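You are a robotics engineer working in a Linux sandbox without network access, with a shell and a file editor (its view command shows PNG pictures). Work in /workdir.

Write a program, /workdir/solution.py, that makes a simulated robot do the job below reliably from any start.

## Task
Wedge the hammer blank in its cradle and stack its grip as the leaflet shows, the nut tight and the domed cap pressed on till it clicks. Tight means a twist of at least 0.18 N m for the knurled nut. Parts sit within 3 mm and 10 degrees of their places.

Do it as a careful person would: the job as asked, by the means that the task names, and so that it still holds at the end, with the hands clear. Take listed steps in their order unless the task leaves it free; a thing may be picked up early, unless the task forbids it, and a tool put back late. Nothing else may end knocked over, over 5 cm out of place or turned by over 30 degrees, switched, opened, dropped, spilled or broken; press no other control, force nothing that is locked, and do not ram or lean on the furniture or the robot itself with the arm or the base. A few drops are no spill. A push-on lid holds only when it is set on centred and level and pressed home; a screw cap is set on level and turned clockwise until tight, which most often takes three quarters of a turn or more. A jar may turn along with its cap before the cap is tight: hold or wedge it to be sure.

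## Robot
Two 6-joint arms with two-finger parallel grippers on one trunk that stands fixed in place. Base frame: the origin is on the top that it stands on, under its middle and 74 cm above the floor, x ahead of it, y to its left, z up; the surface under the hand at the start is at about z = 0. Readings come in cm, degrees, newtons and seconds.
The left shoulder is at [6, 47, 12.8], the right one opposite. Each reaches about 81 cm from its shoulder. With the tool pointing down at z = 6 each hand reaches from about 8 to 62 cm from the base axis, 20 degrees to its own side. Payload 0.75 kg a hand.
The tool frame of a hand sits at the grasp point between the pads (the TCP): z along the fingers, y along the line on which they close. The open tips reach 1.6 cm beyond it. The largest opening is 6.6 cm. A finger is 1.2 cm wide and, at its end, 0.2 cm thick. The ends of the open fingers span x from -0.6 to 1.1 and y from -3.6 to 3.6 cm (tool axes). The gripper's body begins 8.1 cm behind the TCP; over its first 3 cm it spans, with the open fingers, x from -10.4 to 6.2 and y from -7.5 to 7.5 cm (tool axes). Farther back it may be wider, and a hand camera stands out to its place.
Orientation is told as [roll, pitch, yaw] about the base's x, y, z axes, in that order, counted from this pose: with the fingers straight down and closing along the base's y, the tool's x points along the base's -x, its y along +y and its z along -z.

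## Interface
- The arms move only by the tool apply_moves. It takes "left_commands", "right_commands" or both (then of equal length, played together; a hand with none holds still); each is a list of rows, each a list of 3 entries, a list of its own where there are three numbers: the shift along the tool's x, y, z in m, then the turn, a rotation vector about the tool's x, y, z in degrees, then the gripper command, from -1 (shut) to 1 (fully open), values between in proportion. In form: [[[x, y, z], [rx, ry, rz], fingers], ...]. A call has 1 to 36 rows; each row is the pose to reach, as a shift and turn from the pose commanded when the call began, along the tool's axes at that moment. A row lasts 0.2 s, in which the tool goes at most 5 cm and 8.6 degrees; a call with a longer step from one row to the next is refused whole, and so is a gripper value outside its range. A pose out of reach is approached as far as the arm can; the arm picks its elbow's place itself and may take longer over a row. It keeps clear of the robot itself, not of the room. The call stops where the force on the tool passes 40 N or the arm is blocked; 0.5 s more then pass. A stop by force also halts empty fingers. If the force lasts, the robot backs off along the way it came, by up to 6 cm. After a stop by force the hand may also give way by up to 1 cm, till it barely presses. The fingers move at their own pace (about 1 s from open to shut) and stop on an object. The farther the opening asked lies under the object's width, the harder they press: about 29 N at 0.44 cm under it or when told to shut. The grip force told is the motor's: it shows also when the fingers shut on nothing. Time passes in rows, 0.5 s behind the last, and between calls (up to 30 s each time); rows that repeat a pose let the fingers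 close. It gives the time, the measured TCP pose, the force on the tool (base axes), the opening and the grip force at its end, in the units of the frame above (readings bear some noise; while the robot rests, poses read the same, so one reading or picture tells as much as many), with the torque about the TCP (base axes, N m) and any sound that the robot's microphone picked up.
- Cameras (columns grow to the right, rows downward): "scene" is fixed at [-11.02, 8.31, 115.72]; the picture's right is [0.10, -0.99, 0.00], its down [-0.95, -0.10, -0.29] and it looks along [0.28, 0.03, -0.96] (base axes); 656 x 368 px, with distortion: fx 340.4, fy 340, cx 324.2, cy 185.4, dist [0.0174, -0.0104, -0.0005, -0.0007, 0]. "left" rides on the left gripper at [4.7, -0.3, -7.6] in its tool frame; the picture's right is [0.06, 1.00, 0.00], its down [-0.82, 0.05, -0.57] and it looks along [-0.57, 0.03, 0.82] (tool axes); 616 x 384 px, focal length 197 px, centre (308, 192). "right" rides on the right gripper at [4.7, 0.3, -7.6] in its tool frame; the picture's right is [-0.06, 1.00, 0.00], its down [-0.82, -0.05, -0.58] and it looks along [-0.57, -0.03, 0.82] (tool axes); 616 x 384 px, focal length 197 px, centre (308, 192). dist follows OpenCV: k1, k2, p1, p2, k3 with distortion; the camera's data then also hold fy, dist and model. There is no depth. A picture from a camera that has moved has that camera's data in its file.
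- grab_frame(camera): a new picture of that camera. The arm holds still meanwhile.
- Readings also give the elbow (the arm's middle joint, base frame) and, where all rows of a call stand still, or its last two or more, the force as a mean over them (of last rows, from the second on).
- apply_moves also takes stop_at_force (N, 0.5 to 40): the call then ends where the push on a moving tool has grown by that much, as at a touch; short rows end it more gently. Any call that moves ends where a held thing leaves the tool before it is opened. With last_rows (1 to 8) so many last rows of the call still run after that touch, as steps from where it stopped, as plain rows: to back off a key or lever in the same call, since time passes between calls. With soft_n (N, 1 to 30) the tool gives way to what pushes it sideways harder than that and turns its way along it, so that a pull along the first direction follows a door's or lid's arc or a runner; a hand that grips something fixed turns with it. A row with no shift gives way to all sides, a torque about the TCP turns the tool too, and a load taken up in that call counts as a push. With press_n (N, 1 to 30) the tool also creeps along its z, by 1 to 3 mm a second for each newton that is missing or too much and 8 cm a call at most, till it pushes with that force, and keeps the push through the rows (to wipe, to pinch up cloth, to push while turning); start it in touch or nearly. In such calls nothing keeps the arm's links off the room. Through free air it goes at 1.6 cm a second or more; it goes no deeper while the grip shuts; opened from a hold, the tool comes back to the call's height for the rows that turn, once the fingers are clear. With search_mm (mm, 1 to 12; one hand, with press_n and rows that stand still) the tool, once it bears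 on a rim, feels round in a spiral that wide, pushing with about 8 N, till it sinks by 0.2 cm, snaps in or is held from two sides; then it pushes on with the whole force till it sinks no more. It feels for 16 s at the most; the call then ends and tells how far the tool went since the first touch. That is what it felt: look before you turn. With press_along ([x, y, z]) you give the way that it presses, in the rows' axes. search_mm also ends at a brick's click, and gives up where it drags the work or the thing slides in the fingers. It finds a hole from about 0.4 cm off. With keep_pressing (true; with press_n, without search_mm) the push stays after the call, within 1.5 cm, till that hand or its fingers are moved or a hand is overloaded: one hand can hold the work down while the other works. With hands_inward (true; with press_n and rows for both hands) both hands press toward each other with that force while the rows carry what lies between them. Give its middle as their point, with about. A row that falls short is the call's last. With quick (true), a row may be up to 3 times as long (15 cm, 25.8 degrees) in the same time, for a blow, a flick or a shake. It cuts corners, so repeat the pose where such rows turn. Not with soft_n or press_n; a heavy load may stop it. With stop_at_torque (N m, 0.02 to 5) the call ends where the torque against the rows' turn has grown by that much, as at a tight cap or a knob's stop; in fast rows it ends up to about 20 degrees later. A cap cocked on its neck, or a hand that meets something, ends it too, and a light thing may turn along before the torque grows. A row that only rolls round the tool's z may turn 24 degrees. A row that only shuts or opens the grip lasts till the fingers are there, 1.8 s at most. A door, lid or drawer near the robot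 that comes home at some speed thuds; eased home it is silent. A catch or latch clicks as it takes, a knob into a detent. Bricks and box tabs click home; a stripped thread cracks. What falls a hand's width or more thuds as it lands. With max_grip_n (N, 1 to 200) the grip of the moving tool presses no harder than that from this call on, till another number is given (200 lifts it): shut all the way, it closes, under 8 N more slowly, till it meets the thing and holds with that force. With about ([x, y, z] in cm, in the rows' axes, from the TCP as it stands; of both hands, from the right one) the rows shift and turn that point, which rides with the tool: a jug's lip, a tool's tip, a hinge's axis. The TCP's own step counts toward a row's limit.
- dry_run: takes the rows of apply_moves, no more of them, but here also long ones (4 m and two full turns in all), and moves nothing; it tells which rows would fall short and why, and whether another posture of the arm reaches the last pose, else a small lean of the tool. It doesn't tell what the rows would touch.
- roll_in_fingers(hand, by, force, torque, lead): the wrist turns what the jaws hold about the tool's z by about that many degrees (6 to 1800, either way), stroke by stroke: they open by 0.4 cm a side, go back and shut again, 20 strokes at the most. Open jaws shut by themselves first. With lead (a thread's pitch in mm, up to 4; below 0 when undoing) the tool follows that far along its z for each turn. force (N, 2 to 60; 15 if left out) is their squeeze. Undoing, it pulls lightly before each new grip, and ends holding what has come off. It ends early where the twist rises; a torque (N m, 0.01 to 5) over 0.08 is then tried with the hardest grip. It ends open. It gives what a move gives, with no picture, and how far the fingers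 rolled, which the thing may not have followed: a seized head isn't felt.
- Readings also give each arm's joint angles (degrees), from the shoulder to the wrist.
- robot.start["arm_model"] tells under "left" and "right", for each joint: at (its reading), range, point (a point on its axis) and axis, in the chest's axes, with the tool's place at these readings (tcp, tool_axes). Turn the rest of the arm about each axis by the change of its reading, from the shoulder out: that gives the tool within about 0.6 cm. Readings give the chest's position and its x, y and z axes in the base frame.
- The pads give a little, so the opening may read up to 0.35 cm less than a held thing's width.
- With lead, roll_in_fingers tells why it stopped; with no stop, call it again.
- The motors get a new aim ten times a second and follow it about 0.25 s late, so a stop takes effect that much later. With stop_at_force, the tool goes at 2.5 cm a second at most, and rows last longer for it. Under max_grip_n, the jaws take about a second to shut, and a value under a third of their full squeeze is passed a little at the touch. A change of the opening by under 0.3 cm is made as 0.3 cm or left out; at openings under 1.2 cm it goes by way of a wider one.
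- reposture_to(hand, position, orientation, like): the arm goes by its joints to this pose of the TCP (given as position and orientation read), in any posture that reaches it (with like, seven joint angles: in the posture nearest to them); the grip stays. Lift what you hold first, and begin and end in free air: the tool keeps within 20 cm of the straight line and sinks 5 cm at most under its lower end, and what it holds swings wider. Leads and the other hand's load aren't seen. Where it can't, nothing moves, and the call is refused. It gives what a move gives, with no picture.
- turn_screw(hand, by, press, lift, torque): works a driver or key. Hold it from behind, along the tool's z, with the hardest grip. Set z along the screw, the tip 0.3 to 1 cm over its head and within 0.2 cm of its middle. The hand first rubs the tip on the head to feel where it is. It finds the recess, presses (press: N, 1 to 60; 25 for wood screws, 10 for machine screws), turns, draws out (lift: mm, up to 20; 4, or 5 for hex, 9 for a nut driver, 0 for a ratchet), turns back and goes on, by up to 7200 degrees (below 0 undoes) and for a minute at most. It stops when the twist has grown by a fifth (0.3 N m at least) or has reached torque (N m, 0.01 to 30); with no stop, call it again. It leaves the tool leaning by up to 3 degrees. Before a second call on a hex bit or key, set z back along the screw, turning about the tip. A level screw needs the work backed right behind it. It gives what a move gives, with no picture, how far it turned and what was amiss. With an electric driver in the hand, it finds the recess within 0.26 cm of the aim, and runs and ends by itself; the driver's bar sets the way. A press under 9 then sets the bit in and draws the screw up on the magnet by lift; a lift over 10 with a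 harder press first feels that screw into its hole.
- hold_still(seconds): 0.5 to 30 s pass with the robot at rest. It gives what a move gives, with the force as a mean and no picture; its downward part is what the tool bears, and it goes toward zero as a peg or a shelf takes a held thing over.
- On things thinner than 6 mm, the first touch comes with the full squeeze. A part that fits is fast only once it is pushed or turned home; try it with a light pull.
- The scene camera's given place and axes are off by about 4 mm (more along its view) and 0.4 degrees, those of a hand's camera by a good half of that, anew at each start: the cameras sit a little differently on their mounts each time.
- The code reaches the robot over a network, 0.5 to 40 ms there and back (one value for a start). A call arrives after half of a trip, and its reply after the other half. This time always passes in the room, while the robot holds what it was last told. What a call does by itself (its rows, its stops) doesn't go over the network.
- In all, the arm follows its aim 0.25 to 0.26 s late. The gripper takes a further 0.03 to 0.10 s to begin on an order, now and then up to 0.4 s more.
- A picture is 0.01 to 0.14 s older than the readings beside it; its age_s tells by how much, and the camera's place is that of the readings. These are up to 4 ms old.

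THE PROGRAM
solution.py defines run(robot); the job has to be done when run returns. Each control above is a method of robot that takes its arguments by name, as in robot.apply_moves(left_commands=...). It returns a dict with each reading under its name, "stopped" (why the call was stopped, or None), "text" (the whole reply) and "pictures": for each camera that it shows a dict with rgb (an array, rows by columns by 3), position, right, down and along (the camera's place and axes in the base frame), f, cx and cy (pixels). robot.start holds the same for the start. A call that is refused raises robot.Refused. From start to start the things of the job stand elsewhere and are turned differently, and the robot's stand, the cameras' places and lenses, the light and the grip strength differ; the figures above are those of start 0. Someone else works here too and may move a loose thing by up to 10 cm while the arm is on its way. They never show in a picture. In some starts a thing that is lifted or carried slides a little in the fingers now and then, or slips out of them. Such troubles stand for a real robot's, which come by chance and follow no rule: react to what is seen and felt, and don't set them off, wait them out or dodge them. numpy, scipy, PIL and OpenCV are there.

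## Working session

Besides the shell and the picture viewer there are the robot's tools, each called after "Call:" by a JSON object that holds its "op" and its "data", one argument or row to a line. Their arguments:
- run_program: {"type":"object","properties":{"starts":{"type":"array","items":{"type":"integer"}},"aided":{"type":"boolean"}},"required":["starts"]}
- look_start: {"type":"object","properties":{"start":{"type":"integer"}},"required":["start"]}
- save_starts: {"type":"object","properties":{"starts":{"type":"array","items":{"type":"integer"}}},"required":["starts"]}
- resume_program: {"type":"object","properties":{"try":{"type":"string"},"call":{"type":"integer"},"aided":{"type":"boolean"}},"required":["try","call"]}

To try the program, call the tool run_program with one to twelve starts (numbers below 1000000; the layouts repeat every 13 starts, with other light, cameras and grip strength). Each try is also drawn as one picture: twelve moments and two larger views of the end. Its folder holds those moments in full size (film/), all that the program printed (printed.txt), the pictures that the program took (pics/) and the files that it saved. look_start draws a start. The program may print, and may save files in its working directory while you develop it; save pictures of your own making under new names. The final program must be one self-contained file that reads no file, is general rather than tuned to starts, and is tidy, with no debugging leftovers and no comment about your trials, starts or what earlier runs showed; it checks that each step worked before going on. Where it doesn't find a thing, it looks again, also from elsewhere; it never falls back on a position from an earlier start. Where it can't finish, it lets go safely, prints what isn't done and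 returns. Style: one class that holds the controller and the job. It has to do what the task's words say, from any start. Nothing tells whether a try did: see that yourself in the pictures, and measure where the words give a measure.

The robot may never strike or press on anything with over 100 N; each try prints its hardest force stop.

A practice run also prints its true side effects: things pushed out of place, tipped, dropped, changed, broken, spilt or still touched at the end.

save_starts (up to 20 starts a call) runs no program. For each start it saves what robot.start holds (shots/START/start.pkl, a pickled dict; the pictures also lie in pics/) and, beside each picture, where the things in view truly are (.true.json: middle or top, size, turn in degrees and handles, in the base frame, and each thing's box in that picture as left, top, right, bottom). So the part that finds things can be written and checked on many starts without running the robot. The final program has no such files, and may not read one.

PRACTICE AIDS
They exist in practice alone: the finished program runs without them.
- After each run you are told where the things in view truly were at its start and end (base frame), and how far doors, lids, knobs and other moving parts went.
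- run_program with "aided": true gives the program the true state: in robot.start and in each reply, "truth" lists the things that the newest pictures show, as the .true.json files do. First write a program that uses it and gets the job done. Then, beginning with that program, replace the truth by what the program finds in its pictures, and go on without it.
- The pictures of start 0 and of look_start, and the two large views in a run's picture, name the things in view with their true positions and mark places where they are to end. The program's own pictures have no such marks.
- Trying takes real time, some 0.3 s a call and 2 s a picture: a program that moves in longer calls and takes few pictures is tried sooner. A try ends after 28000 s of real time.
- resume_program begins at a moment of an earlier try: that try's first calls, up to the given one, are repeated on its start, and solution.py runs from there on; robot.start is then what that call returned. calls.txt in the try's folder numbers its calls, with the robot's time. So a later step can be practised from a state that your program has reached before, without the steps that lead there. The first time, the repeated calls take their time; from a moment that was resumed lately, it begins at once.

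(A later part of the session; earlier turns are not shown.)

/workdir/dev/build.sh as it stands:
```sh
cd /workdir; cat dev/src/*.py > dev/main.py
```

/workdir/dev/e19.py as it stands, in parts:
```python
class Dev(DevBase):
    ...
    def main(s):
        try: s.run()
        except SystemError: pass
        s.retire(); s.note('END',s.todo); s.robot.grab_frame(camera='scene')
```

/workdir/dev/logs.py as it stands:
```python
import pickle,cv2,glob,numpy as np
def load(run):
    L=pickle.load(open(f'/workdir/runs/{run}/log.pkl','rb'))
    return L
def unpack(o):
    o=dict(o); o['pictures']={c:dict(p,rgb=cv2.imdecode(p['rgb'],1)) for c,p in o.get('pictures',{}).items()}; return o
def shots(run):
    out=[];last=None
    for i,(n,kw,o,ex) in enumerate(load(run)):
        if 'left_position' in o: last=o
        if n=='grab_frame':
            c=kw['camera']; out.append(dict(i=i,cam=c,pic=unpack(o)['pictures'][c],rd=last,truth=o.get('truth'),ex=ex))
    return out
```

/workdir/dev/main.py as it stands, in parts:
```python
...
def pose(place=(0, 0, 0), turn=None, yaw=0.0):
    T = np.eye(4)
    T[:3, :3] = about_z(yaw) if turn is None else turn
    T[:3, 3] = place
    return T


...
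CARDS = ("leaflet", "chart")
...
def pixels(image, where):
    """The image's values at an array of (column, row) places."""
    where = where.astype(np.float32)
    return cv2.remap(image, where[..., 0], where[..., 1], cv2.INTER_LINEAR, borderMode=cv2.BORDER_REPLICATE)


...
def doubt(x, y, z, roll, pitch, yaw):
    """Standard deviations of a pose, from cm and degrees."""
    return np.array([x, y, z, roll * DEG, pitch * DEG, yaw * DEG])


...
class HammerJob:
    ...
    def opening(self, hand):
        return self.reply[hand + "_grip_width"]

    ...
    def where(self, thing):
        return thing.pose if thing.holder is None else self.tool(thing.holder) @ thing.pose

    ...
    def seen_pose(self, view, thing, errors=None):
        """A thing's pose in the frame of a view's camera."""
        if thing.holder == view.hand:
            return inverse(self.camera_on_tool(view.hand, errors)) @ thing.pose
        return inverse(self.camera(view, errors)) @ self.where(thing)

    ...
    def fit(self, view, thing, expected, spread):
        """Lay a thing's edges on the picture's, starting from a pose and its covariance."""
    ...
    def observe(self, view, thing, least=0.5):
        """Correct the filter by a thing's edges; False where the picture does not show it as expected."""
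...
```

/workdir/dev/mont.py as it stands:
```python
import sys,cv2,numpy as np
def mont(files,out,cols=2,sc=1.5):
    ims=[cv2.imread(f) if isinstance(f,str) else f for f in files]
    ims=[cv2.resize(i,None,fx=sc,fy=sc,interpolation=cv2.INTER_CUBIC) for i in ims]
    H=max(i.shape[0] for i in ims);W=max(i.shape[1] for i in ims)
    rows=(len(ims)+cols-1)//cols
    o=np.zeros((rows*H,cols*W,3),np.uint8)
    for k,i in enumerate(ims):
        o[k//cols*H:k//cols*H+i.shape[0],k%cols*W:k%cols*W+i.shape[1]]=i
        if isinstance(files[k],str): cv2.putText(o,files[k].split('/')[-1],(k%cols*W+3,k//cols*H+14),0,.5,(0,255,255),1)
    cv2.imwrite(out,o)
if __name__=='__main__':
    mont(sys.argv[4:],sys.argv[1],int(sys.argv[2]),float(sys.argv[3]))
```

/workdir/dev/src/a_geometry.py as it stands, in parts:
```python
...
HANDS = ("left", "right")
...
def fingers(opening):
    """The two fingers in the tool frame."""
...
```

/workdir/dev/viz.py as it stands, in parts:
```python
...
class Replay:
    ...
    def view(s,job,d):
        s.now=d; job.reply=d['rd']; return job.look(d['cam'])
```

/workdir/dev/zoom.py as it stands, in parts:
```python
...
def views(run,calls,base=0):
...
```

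```bash
cd /workdir && grep -v -e settle -e spot -e FOUND -e CHECKP -e ' seat ' runs/027_start45/notes.txt | grep -v -e 'fit [^bc]' -e 'fit bone' -e 'fit cap' | cut -c1-150 | head -120; echo; grep -v -e '  fit' -e settle -e spot -e FOUND -e large -e CHECKP -e ' seat ' runs/027_start49/notes.txt | cut -c1-170
```

```text
9 16s   fit cradle 0.89 210 0 [-0.04  0.02  0.07] [-0.38  0.11 -0.07]
11 22s   fit cradle 0.94 169 2 [ 0.15 -0.26 -0.04] [-0.18  0.12 -0.01]
13 25s   fit cradle 0.95 137 2 [ 0.21  0.29 -0.05] [-0.09 -0.14  0.05]
15 28s   fit cradle 0.96 115 1 [ 0.09 -0.03 -0.11] [ 0.13 -0.16 -0.06]
20 41s   fit cradle 0.75 215 1 [ 0.11  0.01 -0.12] [0.03 0.28 0.09]
22 47s   fit cradle 0.89 130 0 [-0.06  0.04  0.09] [0.11 0.07 0.02]
24 50s   fit cradle 0.80 141 1 [0.05 0.08 0.09] [ 0.13  0.04 -0.02]
26 52s   fit cradle 0.91 111 2 [ 0.16 -0.13  0.12] [-0.33 -0.11 -0.09]
27 57s large leaflet 0.95 []
27 57s large chart 0.95 []
27 57s large blank 0.71 [np.float64(0.3), np.float64(0.38986635388517016)]
27 57s   fit blank 0.45 204 0 [0.14 0.01 0.03] [-0.09 -0.05 -0.89]
27 57s   fit blank 0.37 162 2 [0.07 0.05 0.05] [-0.16 -0.16 -1.85]
27 57s   fit blank 0.65 162 0 [-0.    0.01  0.06] [-0.11 -0.11 -0.3 ]
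27 57s   fit blank 0.56 200 1 [ 0.03  0.07 -0.08] [ 0.08 -0.06 -0.4 ]
27 57s   fit blank 0.76 141 1 [ 0.08  0.05 -0.  ] [ 0.03 -0.04 -0.12]
27 57s trip blank left True 0.09
29 78s   fit blank 0.35 210 1 [-0.07 -0.02 -0.03] [-0.15 -0.06 -0.3 ]
29 78s   fit cradle 0.77 79 1 [-0.05  0.02 -0.01] [ 0.   -0.03 -0.  ]
29 78s SETBACK the blank is not where it was
36 88s   fit cradle 0.93 146 0 [-0.04  0.02 -0.03] [0.   0.01 0.01]
38 93s   fit cradle 0.92 208 0 [-0.01  0.01  0.03] [0.01 0.06 0.02]
40 99s   fit cradle 0.92 173 0 [ 0.04  0.01 -0.01] [-0.   -0.03 -0.02]
42 102s   fit cradle 0.95 132 0 [ 0.03 -0.02 -0.  ] [-0.03 -0.01  0.02]
44 104s   fit cradle 0.96 114 0 [ 0.01 -0.01 -0.04] [ 0.01 -0.03  0.02]
47 112s   fit cradle 0.82 132 0 [-0.01  0.02 -0.  ] [ 0.01 -0.02  0.  ]
49 117s   fit cradle 0.76 213 0 [-0.02 -0.01 -0.03] [ 0.    0.03 -0.02]
51 123s   fit cradle 0.92 133 0 [-0.   -0.02 -0.04] [-0.03  0.03 -0.04]
53 126s   fit cradle 0.83 141 0 [0.03 0.03 0.03] [ 0.01 -0.03  0.01]
55 128s   fit cradle 0.91 112 0 [0.04 0.01 0.01] [ 0.   -0.01  0.  ]
56 132s large blank 0.62 [np.float64(0.33), np.float64(0.4374763164489137)]
56 132s   fit blank 0.35 210 1 [ 0.04  0.08 -0.02] [0.14 0.04 0.04]
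56 132s   fit blank 0.47 190 0 [ 0.02  0.02 -0.03] [-0.05  0.04  0.03]
56 132s   fit blank 0.33 161 0 [-0.01  0.06 -0.  ] [-0.   -0.02 -0.37]
56 132s   fit blank 0.66 161 0 [-0.05  0.02 -0.01] [-0.04  0.02  0.97]
56 132s   fit blank 0.58 194 1 [-0.03  0.01 -0.03] [ 0.  -0.  -0.5]
56 132s trip blank left True 0.45
58 150s   fit blank 0.41 246 1 [-0.17 -0.04 -0.03] [-0.11  0.02 -0.32]
58 150s   fit cradle 0.81 171 1 [-0.05 -0.04 -0.07] [-0.03  0.02 -0.01]
58 150s SETBACK the blank is not where it was
65 161s   fit cradle 0.95 147 0 [-0.01  0.04  0.02] [0.02 0.03 0.02]
67 165s   fit cradle 0.89 208 0 [-0.02 -0.01  0.03] [0.01 0.03 0.  ]
69 171s   fit cradle 0.94 171 0 [ 0.01  0.01 -0.  ] [ 0.   -0.02 -0.  ]
71 174s   fit cradle 0.95 131 0 [-0.01 -0.03  0.  ] [-0.03  0.02  0.02]
73 176s   fit cradle 0.97 114 1 [ 0.04 -0.03 -0.04] [ 0.   -0.05  0.01]
76 185s   fit cradle 0.90 132 0 [0.02 0.02 0.02] [ 0.02 -0.05  0.01]
78 190s   fit cradle 0.88 215 0 [-0.   -0.02 -0.03] [-0.01  0.    0.  ]
80 196s   fit cradle 0.89 130 0 [ 0.02 -0.03 -0.01] [-0.02 -0.    0.  ]
82 198s   fit cradle 0.93 138 1 [0.   0.08 0.  ] [0.04 0.02 0.02]
84 201s   fit cradle 0.92 111 0 [ 0.05 -0.02  0.  ] [-0.01 -0.01 -0.05]
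85 204s large blank 0.65 [np.float64(0.35), np.float64(0.4298970826340113)]
85 204s   fit blank 0.41 246 1 [ 0.13  0.02 -0.02] [ 0.1  -0.02  0.43]
85 204s   fit blank 0.35 210 1 [ 0.05  0.04 -0.02] [0.1  0.07 0.29]
85 204s   fit blank 0.64 189 0 [ 0.03  0.   -0.01] [0.01 0.06 0.03]
85 204s   fit blank 0.63 158 0 [-0.03  0.02 -0.01] [0.   0.01 0.04]
85 204s   fit blank 0.64 162 0 [-0.02 -0.01 -0.03] [-0.    0.04  0.1 ]
85 204s trip blank left True 0.89
87 224s   fit blank 0.55 207 0 [-0.01  0.01 -0.01] [-0.04 -0.02  0.24]
87 224s   fit cradle 0.91 80 0 [-0.03  0.02 -0.01] [ 0.01 -0.02 -0.  ]
89 226s   fit blank 0.53 269 4 [ 0.   -0.03 -0.07] [-0.05 -0.12 -0.06]
89 226s   fit cradle 0.91 49 0 [-0.02 -0.   -0.02] [-0.02 -0.01  0.04]
91 229s width blank 0.56 0.58
93 232s   fit blank 0.65 263 0 [-0.   -0.04  0.06] [ 0.11 -0.1  -0.  ]
93 232s   fit cradle 0.91 66 0 [ 0.02  0.01 -0.01] [-0.01 -0.03  0.02]
95 236s   fit blank 0.43 263 3 [-0.01 -0.06 -0.09] [-0.23 -0.18  0.08]
95 236s   fit cradle 0.69 188 1 [-0.01  0.01  0.01] [ 0.01 -0.02 -0.15]
95 236s SETBACK the blank or the cradle is not as expected
98 239s   fit blank 0.58 262 2 [ 0.01 -0.05 -0.04] [-0.22 -0.42  0.13]
98 239s   fit cradle 0.71 194 2 [0.06 0.05 0.03] [ 0.   -0.04  0.  ]
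100 246s   fit blank 0.63 263 2 [-0.01 -0.03 -0.03] [-0.07  0.13 -0.13]
100 246s   fit cradle 0.90 157 0 [-0.02 -0.05 -0.  ] [-0.02  0.    0.01]
111 264s   fit cradle 0.94 146 0 [-0.02  0.01  0.01] [ 0.    0.02 -0.02]
113 268s   fit cradle 0.91 208 0 [-0.01 -0.   -0.  ] [0.02 0.02 0.01]
115 274s   fit cradle 0.92 175 0 [ 0.    0.   -0.02] [-0.   -0.02  0.  ]
117 277s   fit cradle 0.96 127 0 [ 0.04  0.03 -0.01] [ 0.01 -0.03 -0.02]
119 279s   fit cradle 0.97 114 0 [ 0.02 -0.03 -0.04] [ 0.01 -0.04  0.02]
122 288s   fit cradle 0.90 132 0 [ 0.   -0.02 -0.  ] [-0.01 -0.01 -0.01]
124 292s   fit cradle 0.87 218 0 [-0.03  0.03  0.01] [ 0.02 -0.02  0.03]
126 298s   fit cradle 0.89 134 0 [-0.02 -0.02 -0.  ] [-0.03  0.01  0.05]
128 301s   fit cradle 0.91 141 0 [ 0.01  0.03 -0.02] [0.01 0.02 0.  ]
130 303s   fit cradle 0.92 111 0 [ 0.06 -0.01  0.01] [-0.01 -0.01 -0.01]
131 307s large blank 0.68 [np.float64(0.32), np.float64(0.3430138584742708)]
131 307s   fit blank 0.56 223 1 [ 0.    0.02 -0.01] [ 0.08 -0.07  0.69]
131 307s   fit blank 0.59 171 1 [ 0.01 -0.01 -0.  ] [ 0.    0.08 -0.15]
131 307s   fit blank 0.57 160 0 [-0.01 -0.02  0.  ] [-0.01 -0.03  0.03]
131 307s   fit blank 0.64 216 1 [ 0.02 -0.02 -0.04] [-0.1  -0.02 -0.07]
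131 307s   fit blank 0.69 211 1 [-0.01 -0.04  0.01] [-0.04  0.04 -0.  ]
131 307s trip blank left True 0.80
133 327s   fit blank 0.62 211 0 [ 0.02  0.01 -0.  ] [-0.03 -0.02 -0.05]
133 327s   fit cradle 0.89 180 1 [-0.03 -0.02 -0.05] [-0.01  0.06  0.01]
137 332s   fit blank 0.64 267 2 [ 0.03  0.01 -0.04] [-0.03 -0.09 -0.03]
137 332s   fit cradle 0.88 160 0 [-0.02  0.02  0.01] [ 0.01 -0.03 -0.01]
141 337s width blank 0.56 0.58
143 340s   fit blank 0.67 254 0 [ 0.03 -0.   -0.06] [ 0.27 -0.17 -0.1 ]
143 340s   fit cradle 0.90 168 0 [ 0.01 -0.02 -0.  ] [0.   0.   0.02]
145 346s   fit blank 0.50 247 2 [0.   0.04 0.06] [-0.26  0.59 -0.3 ]
145 346s   fit cradle 0.72 151 0 [-0.02 -0.03  0.  ] [0. 0. 0.]
145 346s SETBACK the blank or the cradle is not as expected
148 350s   fit blank 0.64 256 5 [0.02 0.08 0.02] [ 0.36 -0.13 -0.01]
148 350s   fit cradle 0.81 136 0 [ 0.02 -0.   -0.01] [-0.   -0.01 -0.04]
150 355s   fit blank 0.64 256 1 [-0.    0.02 -0.03] [ 0.02  0.17 -0.02]
150 355s   fit cradle none
161 373s   fit cradle 0.93 146 0 [ 0.02  0.01 -0.01] [-0.   -0.01  0.01]
163 377s   fit cradle 0.91 207 1 [-0.06  0.03  0.05] [0.02 0.08 0.04]
165 383s   fit cradle 0.93 171 0 [ 0.   -0.   -0.01] [-0.01 -0.01  0.01]
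167 386s   fit cradle 0.96 128 0 [ 0.01  0.01 -0.01] [-0.01 -0.02  0.  ]
169 389s   fit cradle 0.96 114 0 [ 0.02  0.   -0.03] [ 0.01 -0.02  0.01]
172 397s   fit cradle 0.90 135 0 [ 0.01  0.04 -0.01] [ 0.02 -0.    0.01]
174 402s   fit cradle 0.83 216 0 [ 0.03 -0.04  0.01] [-0.02 -0.04 -0.02]
176 408s   fit cradle 0.92 129 0 [-0.02 -0.01 -0.01] [-0.01  0.02  0.01]
178 411s   fit cradle 0.92 140 0 [0.02 0.02 0.01] [ 0.01 -0.01 -0.01]
180 413s   fit cradle 0.92 111 0 [ 0.03 -0.01 -0.01] [ 0.    0.01 -0.02]
181 417s large blank 0.73 [np.float64(0.23), np.float64(0.3372181055960619)]
181 417s   fit blank 0.50 247 1 [-0.04  0.02 -0.02] [-0.07 -0.03 -1.12]
181 417s   fit blank 0.60 158 0 [ 0.01  0.02 -0.  ] [-0.    0.   -0.77]
181 417s   fit blank 0.64 158 1 [-0.03 -0.01  0.04] [ 0.09 -0.07  0.03]
181 417s   fit blank 0.75 219 1 [-0.03  0.01 -0.05] [-0.05  0.01 -0.09]
181 417s   fit blank 0.71 218 1 [-0.04 -0.01  0.01] [0.   0.01 0.01]
181 417s trip blank left True 0.94
183 438s   fit blank 0.74 215 2 [-0.07 -0.01 -0.04] [ 0.14 -0.07 -0.24]

27 56s trip blank left True 0.25
33 83s width blank 0.55 0.58
43 101s blank in [ 0.32 -0.05  1.74  1.23  2.65 -0.21]
44 103s lowered 0.29
47 107s confirm blank True [-0.04  0.07  0.  ] [([18.1, -1.9, 10.2], -90.0, [8.5, 2.6, 18.8])]
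47 107s trip wedge right False 3.16
50 118s recognise wedge 5.58 [ 5.58  0.76 -3.27 -2.91  0.17 -2.18 -2.72 -0.69 -2.51]
54 124s width wedge 3.48 3.60
63 145s trip wedge right True 1.95
65 152s recognise wedge 6.96 [ 6.96 -1.79 -1.44 -1.8  -1.4  -2.23 -2.01 -2.12 -1.86]
71 160s width wedge 1.44 1.56
78 176s ready [-0.04  0.08  0.23]
79 178s down [ 0.09 -0.01 -0.34]
80 180s lowered 1.26
84 184s confirm wedge True [ 0.02  0.03 -0.01] [([20.2, -1.9, 3.1], 90.0, [3.6, 1.6, 4.6])]
84 184s trip guard right False 2.15
86 194s recognise guard 5.96 [ 0.16  5.96 -3.73 -3.45 -2.18 -0.92  0.53  1.23 -2.96]
90 200s width guard 3.77 3.77
98 212s trip guard right True 0.60
100 216s recognise guard 4.85 [ 1.02  4.85 -4.11 -3.78 -1.91 -2.24 -0.96  1.58 -4.81]
104 222s width guard 2.89 3.00
111 232s ready [-0.08 -0.01  0.3 ]
112 234s down [ 0.03 -0.03 -0.35]
113 237s lowered 0.75
114 239s lowered 0.76
115 241s lowered 0.80
118 244s confirm guard True [-0.   -0.03  0.1 ] [([18.0, -1.9, 6.7], -90.0, [4.0, 3.0, 0.8])]
121 251s END ['horn', 'fiber', 'leather', 'leather', 'bone', 'leather', 'leather', 'fiber', 'horn', 'pommel', 'nut', 'cap']
```

```bash
cd /workdir && cat dev/zoom.py dev/state.py dev/pics.py; python dev/pics.py 027_start45 2 1.3 all 29 95 87 145
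```

```text
# usage: zoom.py run kind cols size calls... : crops around a thing (first of the kind that is held, else last built, else first) with its edges
import sys,os;sys.path.insert(0,'/workdir/dev')
from viz import *
def views(run,calls,base=0):
    L=load(run); want=[]
    for a in calls:
        if '-' in a: p,q=map(int,a.split('-')); want+=[i for i in range(p,q+1) if 0<i-base<len(L) and L[i-base][0]=='grab_frame']
        else: want.append(int(a))
    for c in want:
        i=c-base; n,kw,o,ex=L[i]; h=kw['camera']; rd=next(L[k][2] for k in range(i,-1,-1) if 'left_position' in L[k][2])
        ex=L[min(i+1,len(L)-1)][3]
        j=HammerJob.__new__(HammerJob); j.reply=rd; j.errors=ex['errors']; j.mount=ex['mount']; j.covariance=np.zeros((36,36)); j.last_look={h:np.zeros(6)}
        j.random=np.random.default_rng(0)
        j.things=[SimpleNamespace(kind=k,pose=T,holder=hd,built=b,placed=b,model=blank(ex.get('stack',())) if k=='blank' else SHAPES[k]) for k,T,hd,b in ex['things']]
        class R:
            @staticmethod
            def grab_frame(camera): return unpack(o)
        j.robot=R; yield c,j,HammerJob.look(j,h)
def crop(j,v,centre,radius,size,things,gamma=.8):
    p=apply(inverse(j.camera(v)),centre); u=project(v.lens,p); r=max(radius*v.lens[0]/max(p[2],1),12); sc=size/2/r
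    M=np.array([[-sc,0,size/2+sc*u[0]],[0,-sc,size/2+sc*u[1]]]); im=cv2.warpAffine(v.rgb[:,:,::-1],M,(size,size),flags=cv2.INTER_CUBIC).astype(float)
    lo,hi=np.percentile(im[im>0],(.5,99.5)) if (im>0).any() else (0,255); im=(255*np.clip((im-lo)/(hi-lo+1),0,1)**gamma).astype(np.uint8)
    for t in things:
        if t.holder not in (None,v.hand): continue
        seen=j.seen_pose(v,t); P,_=j.visible_edges(v,t,seen)
        for w in project(v.lens,apply(seen,P))@M[:,:2].T+M[:,2]: cv2.circle(im,(int(round(w[0])),int(round(w[1]))),1,(0,255,255) if t.holder is None else (255,0,255),-1)
    return im
if __name__=='__main__':
    run,kind,cols,size=sys.argv[1],sys.argv[2],int(sys.argv[3]),int(sys.argv[4]); out=[]
    for c,j,v in views(run,sys.argv[5:],int(os.environ.get('BASE',0))):
        k=kind.split(':')
        t=sorted([t for t in j.things if t.kind==k[0] or k[0]=='held' and t.holder==v.hand],key=lambda t:(t.holder is None,not t.built))
        if not t: continue
        t=t[0]; m=SHAPES[t.kind]
        im=crop(j,v,apply(j.where(t),m.middle if len(k)<2 else (0,0,float(k[1]))),m.radius*1.1 if len(k)<3 else float(k[2]),size,[] if os.environ.get('RAW') else j.things)
        cv2.putText(im,str(c),(3,16),0,.6,(0,255,0),2); out.append(im)
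    mont(out,'/workdir/tmp/a.png',cols,1)
import sys;sys.path.insert(0,'/workdir/dev')
from viz import *
def job_at(run,call,base=0,L=None):
    L=L or load(run); i=call-base; ex=L[min(i+1,len(L)-1)][3]; rd=next(L[k][2] for k in range(i,-1,-1) if 'left_position' in L[k][2])
    class R: start=unpack(L[0][2])
    j=HammerJob.__new__(HammerJob); j.reply=rd; j.errors=ex['errors']; j.mount=ex['mount']; j.covariance=np.eye(36+6*len(ex['things']))*1e-6; j.last_look={h:np.zeros(6) for h in HANDS}
    j.random=np.random.default_rng(0); j.things=[]; j.stack=ex.get('stack',()); j.tried=[]; j.jaws={h:0 for h in HANDS}; j.lead=ex['lead']; j.command=ex['command']; j.todo=list(('blank',)+SMALL_PARTS)
    for n,(k,T,hd,b) in enumerate(ex['things']):
        t=Thing(k,T,36+6*n); t.holder,t.placed=hd,b; j.things.append(t)
        if k=='blank': t.model=blank(j.stack)
    return j
# usage: pics.py run cols scale crop(x0,x1,y0,y1|all) calls...   overlays the job's belief right after the picture
import sys;sys.path.insert(0,'/workdir/dev')
from viz import *
run,cols,sc,crop=sys.argv[1],int(sys.argv[2]),float(sys.argv[3]),sys.argv[4]
L=load(run); out=[]
import os,re
base=int(os.environ.get('BASE',0))
want=[]
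for a in sys.argv[5:]:
    if '-' in a: p,q=map(int,a.split('-')); want+=[i for i in range(p,q+1) if i-base<len(L) and L[i-base][0]=='grab_frame']
    else: want.append(int(a))
for c in want:
    i=c-base; n,kw,o,ex=L[i]; h=kw['camera']; rd=next(L[k][2] for k in range(i,-1,-1) if 'left_position' in L[k][2])
    ex=L[min(i+1,len(L)-1)][3]
    j=HammerJob.__new__(HammerJob); j.reply=rd; j.errors=ex['errors']; j.mount=ex['mount']; j.covariance=np.zeros((36,36)); j.last_look={h:np.zeros(6)}
    j.things=[SimpleNamespace(kind=k,pose=T,holder=hd,built=b,placed=b,model=blank(ex.get('stack',())) if k=='blank' else SHAPES[k]) for k,T,hd,b in ex['things']] if not os.environ.get('RAW') else []
    class R:
        @staticmethod
        def grab_frame(camera): return unpack(o)
    j.robot=R; im=overlay(j,HammerJob.look(j,h),sc)
    if crop!='all': x0,x1,y0,y1=[int(float(v)*sc) for v in crop.split(',')]; im=im[y0:y1,x0:x1].copy()
    cv2.putText(im,str(c),(3,16),0,.6,(0,255,0),2); out.append(im)
mont(out,'/workdir/tmp/a.png',cols,1)
```

View /workdir/tmp/a.png

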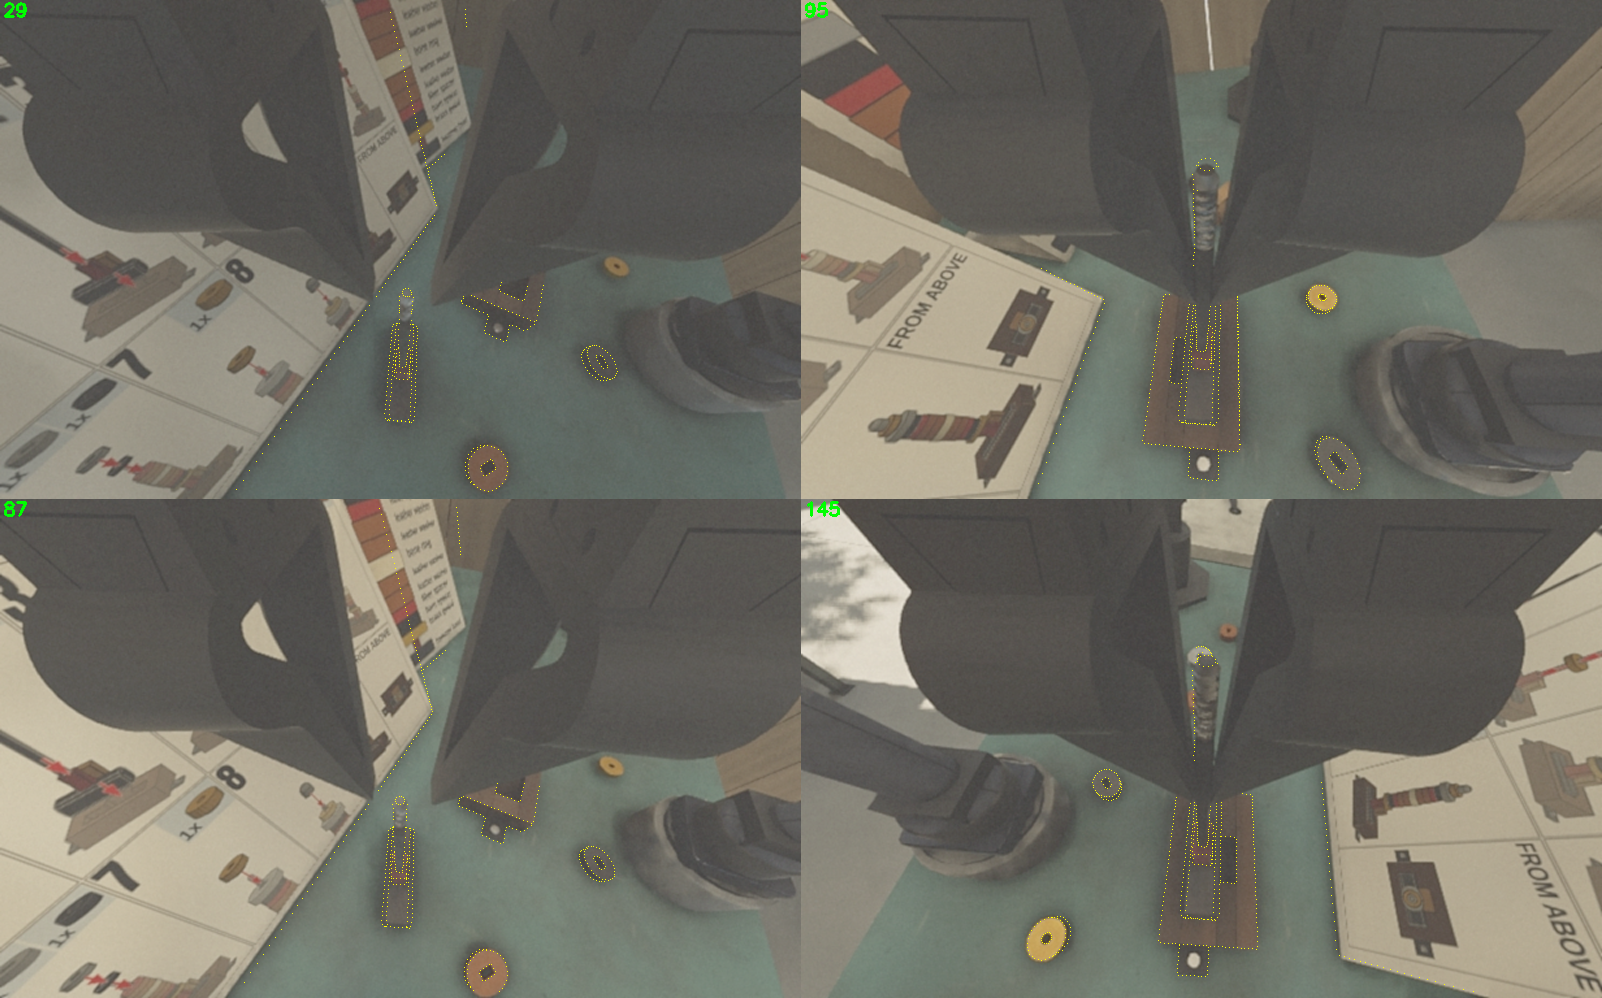

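```bash
cd /workdir && ls runs | tr '\n' ' '; cat > tmp/t50.py <<'E'
import sys,glob;sys.path.insert(0,'dev')
from viz import *
for run in sorted(glob.glob('runs/02[0-7]_*'))+sorted(glob.glob('runs/01[89]_*')):
    r=run.split('/')[1]
    try: L=load(r)
    except Exception as e: continue
    for h in HANDS:
        out=[]
        for n,kw,o,ex in L:
            if n=='grab_frame' and kw['camera']==h:
                rgb=unpack(o)['pictures'][h]['rgb']; s=cv2.GaussianBlur(rgb.astype(np.float32),(0,0),.6)
                s3=cv2.blur(s,(1,3)); g=np.linalg.norm(s3[:,1:]-s3[:,:-1],axis=2); l=np.linalg.norm(s,axis=2)
                out.append((np.percentile(rgb[::4,::4],1),np.median(l),np.percentile(g,30),np.median(g),np.percentile(g,97)))
                if len(out)>7: break
        if out: print(r,h[0],np.median(out,0).round(2),np.ptp(out,axis=0).round(1))
E
python tmp/t50.py
```

```text
002_start0 003_start0 004_start0 006_start0 006_start10 006_start4 006_start6 006_start8 006_start9 007_start0 008_start0 009_start0 010_start0 011_start0 012_start0 013_start0 014_start0 015_start0 016_start0 017_start0 018_start0 019_start0 020_start0 021_start0 022_start0 023_start14 023_start15 023_start16 023_start18 023_start20 023_start21 023_start23 023_start24 023_start25 024_start26 024_start27 024_start28 024_start29 024_start30 024_start31 024_start33 024_start34 024_start35 024_start37 024_start38 025_start27 026_start0 027_start45 027_start49 020_start0 l [ 43.   120.74   0.68   1.05  13.21] [ 7.  14.5  0.   0.1  9.4]
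021_start0 l [ 44.   127.35   0.68   1.05  15.12] [11.  38.4  0.1  0.2 10.7]
021_start0 r [ 41.5  148.49   0.49   0.77  10.22] [ 6.  40.   0.1  0.3 16.9]
022_start0 l [ 46.   121.21   0.68   1.04  15.84] [ 7.  14.2  0.   0.   6.6]
022_start0 r [ 43.   152.82   0.53   0.88  12.57] [ 6.  37.2  0.2  0.4 16.4]
023_start14 l [ 41.5  150.84   0.98   1.49  18.54] [ 4.  16.8  0.1  0.1 14. ]
023_start14 r [ 42.   167.62   0.54   0.88  27.58] [ 9.  36.4  0.1  0.3  7.7]
023_start15 l [ 40.   125.6    0.61   0.93  18.08] [ 7.  18.3  0.   0.1  8.3]
023_start15 r [ 37.   136.25   0.79   1.21  21.33] [10.  27.3  0.1  0.1  8.9]
023_start16 l [ 41.   144.54   1.05   1.56  19.43] [ 5.  20.9  0.   0.  10.9]
023_start16 r [ 43.   202.98   0.67   1.07  33.22] [ 5.  63.2  0.1  0.2 11.6]
023_start18 l [ 38.5  139.23   0.8    1.21  23.  ] [ 2.  10.7  0.   0.1 15.3]
023_start18 r [ 44.5  158.42   0.7    1.08  24.25] [ 6.  25.   0.1  0.1  7.9]
023_start20 l [ 51.   163.82   1.29   1.94  20.88] [ 7.  17.7  0.1  0.2 14.1]
023_start20 r [ 45.   165.78   1.01   1.56  26.06] [ 7.  20.8  0.1  0.2 10.5]
023_start21 l [ 40.   119.58   0.58   0.87  15.03] [ 9.  47.2  0.1  0.1  9.7]
023_start21 r [ 46.5  196.72   0.97   1.5   32.61] [ 5.  64.2  0.1  0.2 11.7]
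023_start23 l [ 46.   154.06   0.66   1.01  21.37] [ 5.  42.1  0.   0.1 11.6]
023_start23 r [ 37.   149.23   0.63   0.98  25.49] [ 3.  53.5  0.1  0.1 10.2]
023_start24 l [ 38.   139.18   0.47   0.75  24.1 ] [ 7.  21.5  0.   0.1 13.2]
023_start24 r [ 44.   170.82   1.31   1.97  26.94] [ 3.  24.1  0.1  0.2 12. ]
023_start25 l [ 41.   132.96   0.45   0.7   18.89] [ 9.  24.4  0.   0.1  7.2]
023_start25 r [ 44.   159.74   0.61   0.95  24.55] [ 4.  19.8  0.1  0.2  6.7]
024_start26 l [ 41.5  134.51   1.04   1.55  16.75] [ 4.  40.3  0.1  0.2 20.6]
024_start26 r [ 42.   166.17   0.48   0.77  24.43] [ 6.  25.8  0.   0.1 13.8]
024_start27 l [ 46.5  156.17   0.52   0.81  16.12] [ 3.  42.   0.1  0.1 17.3]
024_start27 r [ 46.   168.51   0.57   0.89  25.48] [ 7.  64.   0.1  0.2 12.7]
024_start28 l [ 41.   141.9    1.2    1.78  17.85] [ 2.  16.1  0.   0.   9.3]
024_start28 r [ 43.5  167.88   0.65   1.02  27.12] [ 6.  33.6  0.   0.1  8.4]
024_start29 l [ 36.   109.7    1.21   1.79  15.35] [ 4.  19.5  0.   0.  10.4]
024_start29 r [ 41.   123.36   0.48   0.76  19.48] [ 7.  18.5  0.   0.1  6.2]
024_start30 l [ 38.   140.48   1.25   1.85  17.63] [ 7.  51.7  0.1  0.1 15.7]
024_start30 r [ 44.5  178.69   0.62   0.97  19.83] [11.  81.   0.1  0.2 16.9]
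024_start31 l [ 44.5  150.61   0.74   1.13  16.02] [ 3.  30.   0.1  0.1 13.4]
024_start31 r [ 42.   188.02   1.17   1.78  31.3 ] [ 6.  75.7  0.1  0.2 12.1]
024_start33 l [ 40.5  152.24   0.52   0.82  18.52] [ 6.  21.8  0.1  0.1 12.7]
024_start33 r [ 44.   208.21   1.27   1.95  27.32] [ 2.  22.8  0.1  0.2  8.2]
024_start34 l [ 39.5  126.11   0.93   1.38  16.69] [ 3.  29.1  0.1  0.1 10.1]
024_start34 r [ 41.   173.3    0.5    0.81  31.09] [12.  75.5  0.   0.1 14.5]
024_start35 l [ 42.5  141.8    1.12   1.67  19.67] [ 7.  26.9  0.   0.1 13.3]
024_start35 r [ 86.   301.56   0.57   0.96  29.43] [ 3.  44.6  0.1  0.1 16.1]
024_start37 l [ 41.   139.99   0.69   1.05  16.47] [ 6.  27.7  0.   0.1 14.4]
024_start37 r [ 40.   171.45   0.58   0.9   23.54] [11.  35.2  0.1  0.1 12.7]
024_start38 l [ 48.   170.72   0.46   0.74  24.36] [13.  41.6  0.   0.1 14.3]
024_start38 r [ 42.   185.38   0.58   0.93  33.64] [ 7.  79.5  0.1  0.2 15.4]
025_start27 l [ 47.   158.37   0.51   0.78  20.06] [ 6.  42.   0.1  0.1 17.3]
025_start27 r [ 47.   168.43   0.57   0.89  27.04] [ 7.  64.   0.1  0.2 12.5]
026_start0 l [ 44.5  121.55   0.67   1.04  13.49] [ 6.  14.5  0.   0.1  5.7]
027_start45 l [ 41.   128.79   0.75   1.13  16.33] [ 5.  45.9  0.1  0.1 10.4]
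027_start45 r [ 43.   164.55   0.68   1.05  28.09] [ 8.  69.8  0.1  0.2 17. ]
027_start49 l [ 47.5  158.91   1.17   1.77  25.41] [ 4.  47.6  0.1  0.2 17.5]
027_start49 r [ 44.5  165.52   1.23   1.85  24.47] [10.  46.5  0.1  0.2 18.2]
018_start0 l [ 47.   136.04   0.68   1.06  15.25] [ 7.  25.7  0.1  0.1  8.3]
019_start0 l [ 43.5  125.3    0.68   1.06  14.04] [ 5.  18.9  0.   0.   3.7]
```

```bash
cd /workdir && cat dev/viz.py | head -12; cat > tmp/t51.py <<'E'
import sys,glob;sys.path.insert(0,'dev')
from zoom import *
import main
def mk(unit):
    def ep(view, where, normal, reach):
        steps = np.arange(-reach - 1, reach + 1.01, 0.5)
        line = where[:, None] + normal[:, None] * steps[:, None]
        tangent = (normal[:, ::-1] * [1, -1])[:, None]
        colour = sum(pixels(view.smooth, line + k * tangent) for k in (-1.2, 0, 1.2)) / 3
        light = np.linalg.norm(colour[:, 1:-1], axis=2).mean(1, keepdims=True)
        return steps[1:-1], np.linalg.norm(colour[:, 2:] - colour[:, :-2], axis=2) / unit(view,light)
    return ep
U={'old':lambda v,l:2.5+.02*l,'a':lambda v,l:.5+1.5*v.noise+.02*np.maximum(l-v.black,0),'b':lambda v,l:1.8*v.noise+.012*np.maximum(l-v.black,0),'c':lambda v,l:2.2*v.noise+.3+.02*np.maximum(l-v.black,0)}
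from collections import defaultdict
for run,calls in (('027_start45','27-250'),('027_start49','27-120'),('025_start27','27-130'),('025_start27','900-1100')):
    R=defaultdict(list)
    for c,j,v in views(run,[calls]):
        s3=cv2.blur(v.smooth,(1,3)); v.noise=np.median(np.linalg.norm(s3[:,1:]-s3[:,:-1],axis=2)); v.black=np.percentile(v.rgb[::4,::4],1)*1.4
        tool=j.tool(v.hand)
        for t in list(j.things):
            if t.kind in CARDS or t.holder not in(None,v.hand): continue
            W=j.where(t)
            if np.linalg.norm(W[:2,3]-tool[:2,3])>5 : continue
            seen=j.seen_pose(v,t); sp=np.diag(doubt(.15,.15,.1,1,1,2)**2)
            for name,u in U.items():
                main.edge_profiles=mk(u)
                f=j.fit(v,t,seen,sp)
                if f is None: continue
                g=None
                if t.holder is None and not t.placed and t.kind!='cradle':
                    g=j.fit(v,t,seen@pose((0,4.2 if c%4<2 else -4.2,0)),sp*4)
                R[t.kind if t.kind in('blank','cradle') else 'small',name].append((f.match,np.nan if g is None else g.match))
    print(run,calls)
    for k in sorted(R):
        a=np.array(R[k]); print('  ',k,len(a),np.percentile(a[:,0],(0,10,50)).round(2),'absent',np.nanpercentile(a[:,1],(50,90,100)).round(2) if np.isfinite(a[:,1]).any() else '')
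E
python tmp/t51.py 2>&1 | tail -60
```

```text
import sys; sys.path.insert(0,'/workdir/dev')
from main import *
from logs import *
from mont import mont
np.set_printoptions(precision=2,suppress=True,linewidth=200)
NAME={'forged hammer blank':'blank','oak wedge':'wedge','brass guard':'guard','horn spacer':'horn','fiber spacer':'fiber','leather washer':'leather','bone ring':'bone','steel pommel':'pommel','knurled nut':'nut','domed cap':'cap','leaflet':'leaflet','grip chart':'chart'}
def overlay(job,view,sc=2,fing=False,gamma=.7):
    im=cv2.resize((255*(view.rgb[:,:,::-1]/255.)**gamma).astype(np.uint8),None,fx=sc,fy=sc,interpolation=cv2.INTER_CUBIC)
    for t in job.things:
        if t.holder not in (None,view.hand): continue
        seen=job.seen_pose(view,t); P,_=job.visible_edges(view,t,seen)
        for u in (project(view.lens,apply(seen,P))+.5)*sc-.5: cv2.circle(im,(int(round(u[0])),int(round(u[1]))),1 if sc>2.5 else 0,(0,255,255),-1)
027_start45 27-250
   ('blank', 'a') 26 [0.47 0.56 0.71] absent [0.19 0.25 0.26]
   ('blank', 'b') 26 [0.52 0.61 0.74] absent [0.25 0.27 0.3 ]
   ('blank', 'c') 26 [0.41 0.51 0.68] absent [0.15 0.2  0.22]
   ('blank', 'old') 26 [0.33 0.42 0.64] absent [0.11 0.16 0.18]
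   ('cradle', 'a') 11 [0.78 0.84 0.86] absent 
   ('cradle', 'b') 11 [0.83 0.86 0.88] absent 
   ('cradle', 'c') 11 [0.74 0.79 0.86] absent 
   ('cradle', 'old') 11 [0.65 0.71 0.81] absent 
   ('small', 'a') 37 [0.74 0.84 0.92] absent [0.15 0.2  0.31]
   ('small', 'b') 37 [0.76 0.84 0.91] absent [0.21 0.31 0.6 ]
   ('small', 'c') 37 [0.75 0.83 0.92] absent [0.13 0.23 0.27]
   ('small', 'old') 37 [0.73 0.81 0.92] absent [0.09 0.19 0.22]
027_start49 27-120
   ('blank', 'a') 10 [0.56 0.58 0.67] absent [0.23 0.27 0.29]
   ('blank', 'b') 10 [0.57 0.6  0.68] absent [0.27 0.32 0.33]
   ('blank', 'c') 10 [0.51 0.52 0.61] absent [0.18 0.24 0.25]
   ('blank', 'old') 10 [0.54 0.55 0.62] absent [0.19 0.24 0.25]
   ('cradle', 'a') 7 [0.7  0.75 0.81] absent 
   ('cradle', 'b') 7 [0.73 0.78 0.83] absent 
   ('cradle', 'c') 7 [0.59 0.65 0.77] absent 
   ('cradle', 'old') 7 [0.67 0.72 0.78] absent 
   ('small', 'a') 20 [0.64 0.71 0.78] absent [0.14 0.35 0.35]
   ('small', 'b') 20 [0.65 0.71 0.77] absent [0.19 0.36 0.39]
   ('small', 'c') 20 [0.63 0.69 0.77] absent [0.09 0.32 0.33]
   ('small', 'old') 20 [0.63 0.7  0.77] absent [0.1  0.31 0.33]
025_start27 27-130
   ('blank', 'a') 6 [0.65 0.66 0.74] absent [0.28 0.28 0.28]
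   ('blank', 'b') 6 [0.67 0.7  0.77] absent [0.32 0.32 0.32]
   ('blank', 'c') 6 [0.63 0.64 0.71] absent [0.26 0.26 0.26]
   ('blank', 'old') 6 [0.53 0.53 0.57] absent [0.16 0.2  0.21]
   ('cradle', 'a') 3 [0.79 0.8  0.84] absent 
   ('cradle', 'b') 3 [0.81 0.82 0.85] absent 
   ('cradle', 'c') 3 [0.78 0.79 0.84] absent 
   ('cradle', 'old') 3 [0.61 0.63 0.72] absent 
   ('small', 'a') 18 [0.78 0.82 0.92] absent [0.22 0.34 0.38]
   ('small', 'b') 18 [0.8  0.83 0.92] absent [0.23 0.38 0.41]
   ('small', 'c') 18 [0.77 0.82 0.92] absent [0.18 0.26 0.39]
   ('small', 'old') 18 [0.67 0.77 0.92] absent [0.11 0.29 0.34]
025_start27 900-1100
   ('blank', 'a') 15 [0.68 0.68 0.7 ] absent 
   ('blank', 'b') 15 [0.68 0.69 0.7 ] absent 
   ('blank', 'c') 15 [0.66 0.67 0.69] absent 
   ('blank', 'old') 15 [0.62 0.62 0.66] absent 
   ('cradle', 'a') 15 [0.84 0.85 0.88] absent 
   ('cradle', 'b') 15 [0.85 0.86 0.89] absent 
   ('cradle', 'c') 15 [0.84 0.85 0.88] absent 
   ('cradle', 'old') 15 [0.64 0.65 0.73] absent 
   ('small', 'a') 59 [0.71 0.77 0.82] absent [0.1  0.19 0.22]
   ('small', 'b') 59 [0.73 0.78 0.82] absent [0.16 0.28 0.28]
   ('small', 'c') 59 [0.7  0.77 0.82] absent [0.09 0.19 0.25]
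   ('small', 'old') 59 [0.6  0.75 0.8 ] absent [0.05 0.13 0.15]
```

```bash
cd /workdir && cat > dev/ed.py <<'E'
def sub(f,a,b):
    import glob
    p=glob.glob('/workdir/dev/src/'+f+'*.py')[0]; s=open(p).read(); assert s.count(a)==1,(f,s.count(a),a); open(p,'w').write(s.replace(a,b))
E
python - <<'E'
import sys; sys.path.insert(0,'/workdir/dev')
from ed import sub
sub('b_','''axis=2) / (2.5 + 0.02 * light)''','''axis=2) / plain''')
sub('b_','''    light = np.linalg.norm(colour[:, 1:-1], axis=2).mean(1, keepdims=True)
''','''    light = np.linalg.norm(colour[:, 1:-1], axis=2).mean(1, keepdims=True)
    plain = 0.5 + 1.5 * view.grain + 0.02 * np.maximum(light - 1.4 * view.black, 0)
''')
sub('b_','''def tones(rgb):
    """Red against cyan, green against blue and lightness, on log scales: shadows change only the last."""
    image = cv2.GaussianBlur(rgb.astype(np.float32), (0, 0), 0.8)
    r, g, b = np.moveaxis(np.log(np.maximum(image - 0.8 * np.percentile(image[::4, ::4], 1) + 5, 4)), 2, 0)
''','''def grain(image):
    """The usual step in colour from one pixel to the next."""
    return np.median(np.linalg.norm(np.diff(cv2.blur(image, (1, 3)), axis=1), axis=2))


def tones(image):
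    """Red against cyan, green against blue and lightness, on log scales: shadows change only the last."""
    image = cv2.GaussianBlur(image, (0, 0), 0.8)
    r, g, b = np.moveaxis(np.log(np.maximum(image - 0.8 * np.percentile(image[::4, ::4], 1) + 5, 4)), 2, 0)
''')
sub('c_','''        rgb = np.ascontiguousarray(picture["rgb"])
        return SimpleNamespace(hand=hand, joints=joints, rgb=rgb, smooth=cv2.GaussianBlur(rgb.astype(np.float32), (0, 0), 0.6),
                               lens=np.array([picture["f"], picture["cx"] - 0.5, picture["cy"] - 0.5]),
                               tones=tones(rgb), fingers=fingers(self.opening(hand)))''','''        rgb = np.ascontiguousarray(picture["rgb"], np.float32)
        smooth = cv2.GaussianBlur(rgb, (0, 0), 0.6)
        return SimpleNamespace(hand=hand, joints=joints, rgb=rgb, smooth=smooth, tones=tones(rgb), grain=grain(smooth),
                               black=np.percentile(rgb[::4, ::4], 1), fingers=fingers(self.opening(hand)),
                               lens=np.array([picture["f"], picture["cx"] - 0.5, picture["cy"] - 0.5]))''')
sub('c_','''        return self.observe(view, thing)

''','''        return self.observe(view, thing, 0.4 if thing.kind == "blank" else 0.5)

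''')
E
sh dev/build.sh; cat tmp/t34.py; (python tmp/t34.py 0 1 2 3 4 5 6 > tmp/o1.txt 2>&1 & python tmp/t34.py 7 8 9 10 11 12 > tmp/o2.txt 2>&1; wait); cut -c1-260 tmp/o1.txt tmp/o2.txt
```

```text
import sys;sys.path.insert(0,'dev')
from surv import *
class J(HammerJob):
    def note(s,*w): s.log.append(w)
for k in map(int,sys.argv[1:]):
    run=RUNS[k]; J.log=[]; j,V=calibrated(run,J); t=time.time(); B=[j.bench_map(v) for v in V]
    for kind in CARDS: j.find_card(kind,B)
    j.find_blank(B)
    t1=time.time(); j.find_small(SMALL_PARTS,B); TT=truths(run)
    print(run,'%.1f %.1f'%(t1-t,time.time()-t1),[(w[1][:2],round(w[2],2),[float(x) for x in w[3][:3]]) for w in j.log if w[0]=='large'])
    off=np.median([min((t.pose[:2,3]-T[:2,3] for t in j.things),key=np.linalg.norm) for kind,T in TT],0)
    for kind,T in TT:
        c=[t for t in j.things if t.kind==kind]
        d=min([(np.linalg.norm(t.pose[:2,3]-T[:2,3]-off),0 if kind in ROUND else abs((heading(t.pose)-heading(T)+np.pi/2)%np.pi-np.pi/2)/DEG) for t in c],default=(99,0))
        if d[0]>.8 or d[1]>10: print('   BAD',kind,T[:2,3],np.array(d))
    good=[];junk=[]
    for w in j.log:
        if w[0]=='spot':
            m=[kind for kind,T in TT if np.linalg.norm(T[:2,3]-w[1][:2])<1.8 and kind in KINDS]
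            if m:
                own=w[4][KINDS.index(m[0])]; o=np.delete(w[4],KINDS.index(m[0])); good.append('%s %.2f %.1f/%.1f%s'%(m[0][:3],w[2],own,own-o.max(),np.delete(KINDS,KINDS.index(m[0]))[o.argmax()][:2] if own-o.max()<1 else ''))
            elif w[4].max()>3: junk.append('%.0f,%.0f %.2f %.1f%s'%(w[1][0],w[1][1],w[2],w[4].max(),KINDS[w[4].argmax()][:2]))
    print('   ',' | '.join(g for g in good if not g[-1].isdigit() or float(g.split()[1])<.1 or float(g.split()[2].split('/')[0])<6)); print('    junk',' | '.join(junk),flush=True)
006_start0 4.9 17.4 [('le', 0.93, []), ('ch', 0.95, []), ('bl', np.float64(0.83), [0.48, 0.42962807182793195])]
    gua 0.27 6.2/-1.1po | hor 0.26 6.1/0.7fi
    junk 42,-37 0.11 3.1ca | 41,-40 0.10 3.3ca | 10,37 0.09 3.1ho | 16,-43 0.08 3.1ca | 10,-37 0.08 3.2ho
006_start4 5.2 16.7 [('le', 0.95, []), ('ch', 0.94, []), ('bl', np.float64(0.74), [0.75, 0.6535977393086712])]
    bon 0.25 6.3/-0.2po
    junk -2,-37 0.19 3.0ca | 27,30 0.19 4.2ca
006_start6 4.6 18.8 [('le', 0.96, []), ('ch', 0.94, []), ('bl', np.float64(0.81), [0.5, 0.40651049519852833])]
    nut 0.33 5.9/2.7
    junk 42,-47 0.09 3.2ca
006_start9 4.1 19.1 [('le', 0.91, []), ('ch', 0.85, []), ('bl', np.float64(0.73), [0.77, 0.5422823780088846])]
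   BAD leaflet [41.95 19.87] [24.87  1.  ]
   BAD chart [ 41.26 -15.01] [45.73  3.  ]
    bon 0.28 6.2/-0.2po
    junk 16,15 0.15 3.2ho
023_start14 3.4 15.4 [('le', 0.94, []), ('ch', 0.94, []), ('bl', np.float64(0.86), [0.26, 0.3952521284621037])]
    gua 0.25 7.1/-0.4po
    junk 41,-50 0.10 3.4ca | 5,6 0.09 3.3ca | 16,-9 0.09 3.6ca
023_start15 3.5 14.4 [('le', 0.94, []), ('ch', 0.93, []), ('bl', np.float64(0.79), [0.52, 0.3772363108164338])]
    nut 0.32 5.5/1.1 | lea 0.32 5.8/1.2 | hor 0.24 5.0/0.2bo
    junk 
023_start16 2.7 13.0 [('le', 0.95, []), ('ch', 0.94, []), ('bl', np.float64(0.77), [0.22, 0.38572789428583165])]
    
    junk 41,-50 0.11 3.1ca | 42,-46 0.09 3.3ca | 16,-9 0.06 4.2ca
023_start18 4.4 16.1 [('le', 0.95, []), ('ch', 0.95, []), ('bl', np.float64(0.82), [0.83, 0.4005901859972867])]
    
    junk 41,-50 0.10 3.3ca | 16,5 0.07 3.6ho
023_start20 4.0 15.7 [('le', 0.95, []), ('ch', 0.95, []), ('bl', np.float64(0.81), [0.36, 0.3870274798225648])]
    
    junk 42,-46 0.11 3.3ca | 41,-50 0.10 3.8ca | 2,-37 0.09 4.1ca | 20,5 0.08 3.1ho
023_start21 3.8 17.7 [('le', 0.96, []), ('ch', 0.95, []), ('bl', np.float64(0.8), [0.57, 0.5679477587656834])]
    
    junk 38,-41 0.11 3.1ca | 37,-44 0.09 3.0ca
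023_start23 3.2 17.4 [('le', 0.96, []), ('ch', 0.94, []), ('bl', np.float64(0.81), [0.29, 0.4048827304217639])]
    
    junk 42,-50 0.10 3.1ca | 16,-9 0.09 3.5ca
023_start24 3.9 17.1 [('le', 0.94, []), ('ch', 0.94, []), ('bl', np.float64(0.86), [0.39, 0.45581473744978607])]
    bon 0.21 7.0/0.8gu | gua 0.17 6.5/0.5po
    junk 18,-31 0.10 3.1ca | 16,43 0.10 3.3ca
023_start25 2.8 14.4 [('le', 0.95, []), ('ch', 0.93, []), ('bl', np.float64(0.41), [0.92, 0.3726481923124737])]
   BAD blank [33.3 21.7] [99  0]
    lea 0.32 5.9/2.5 | bon 0.23 5.7/-0.2gu | gua 0.14 5.8/-0.1po
    junk 
```

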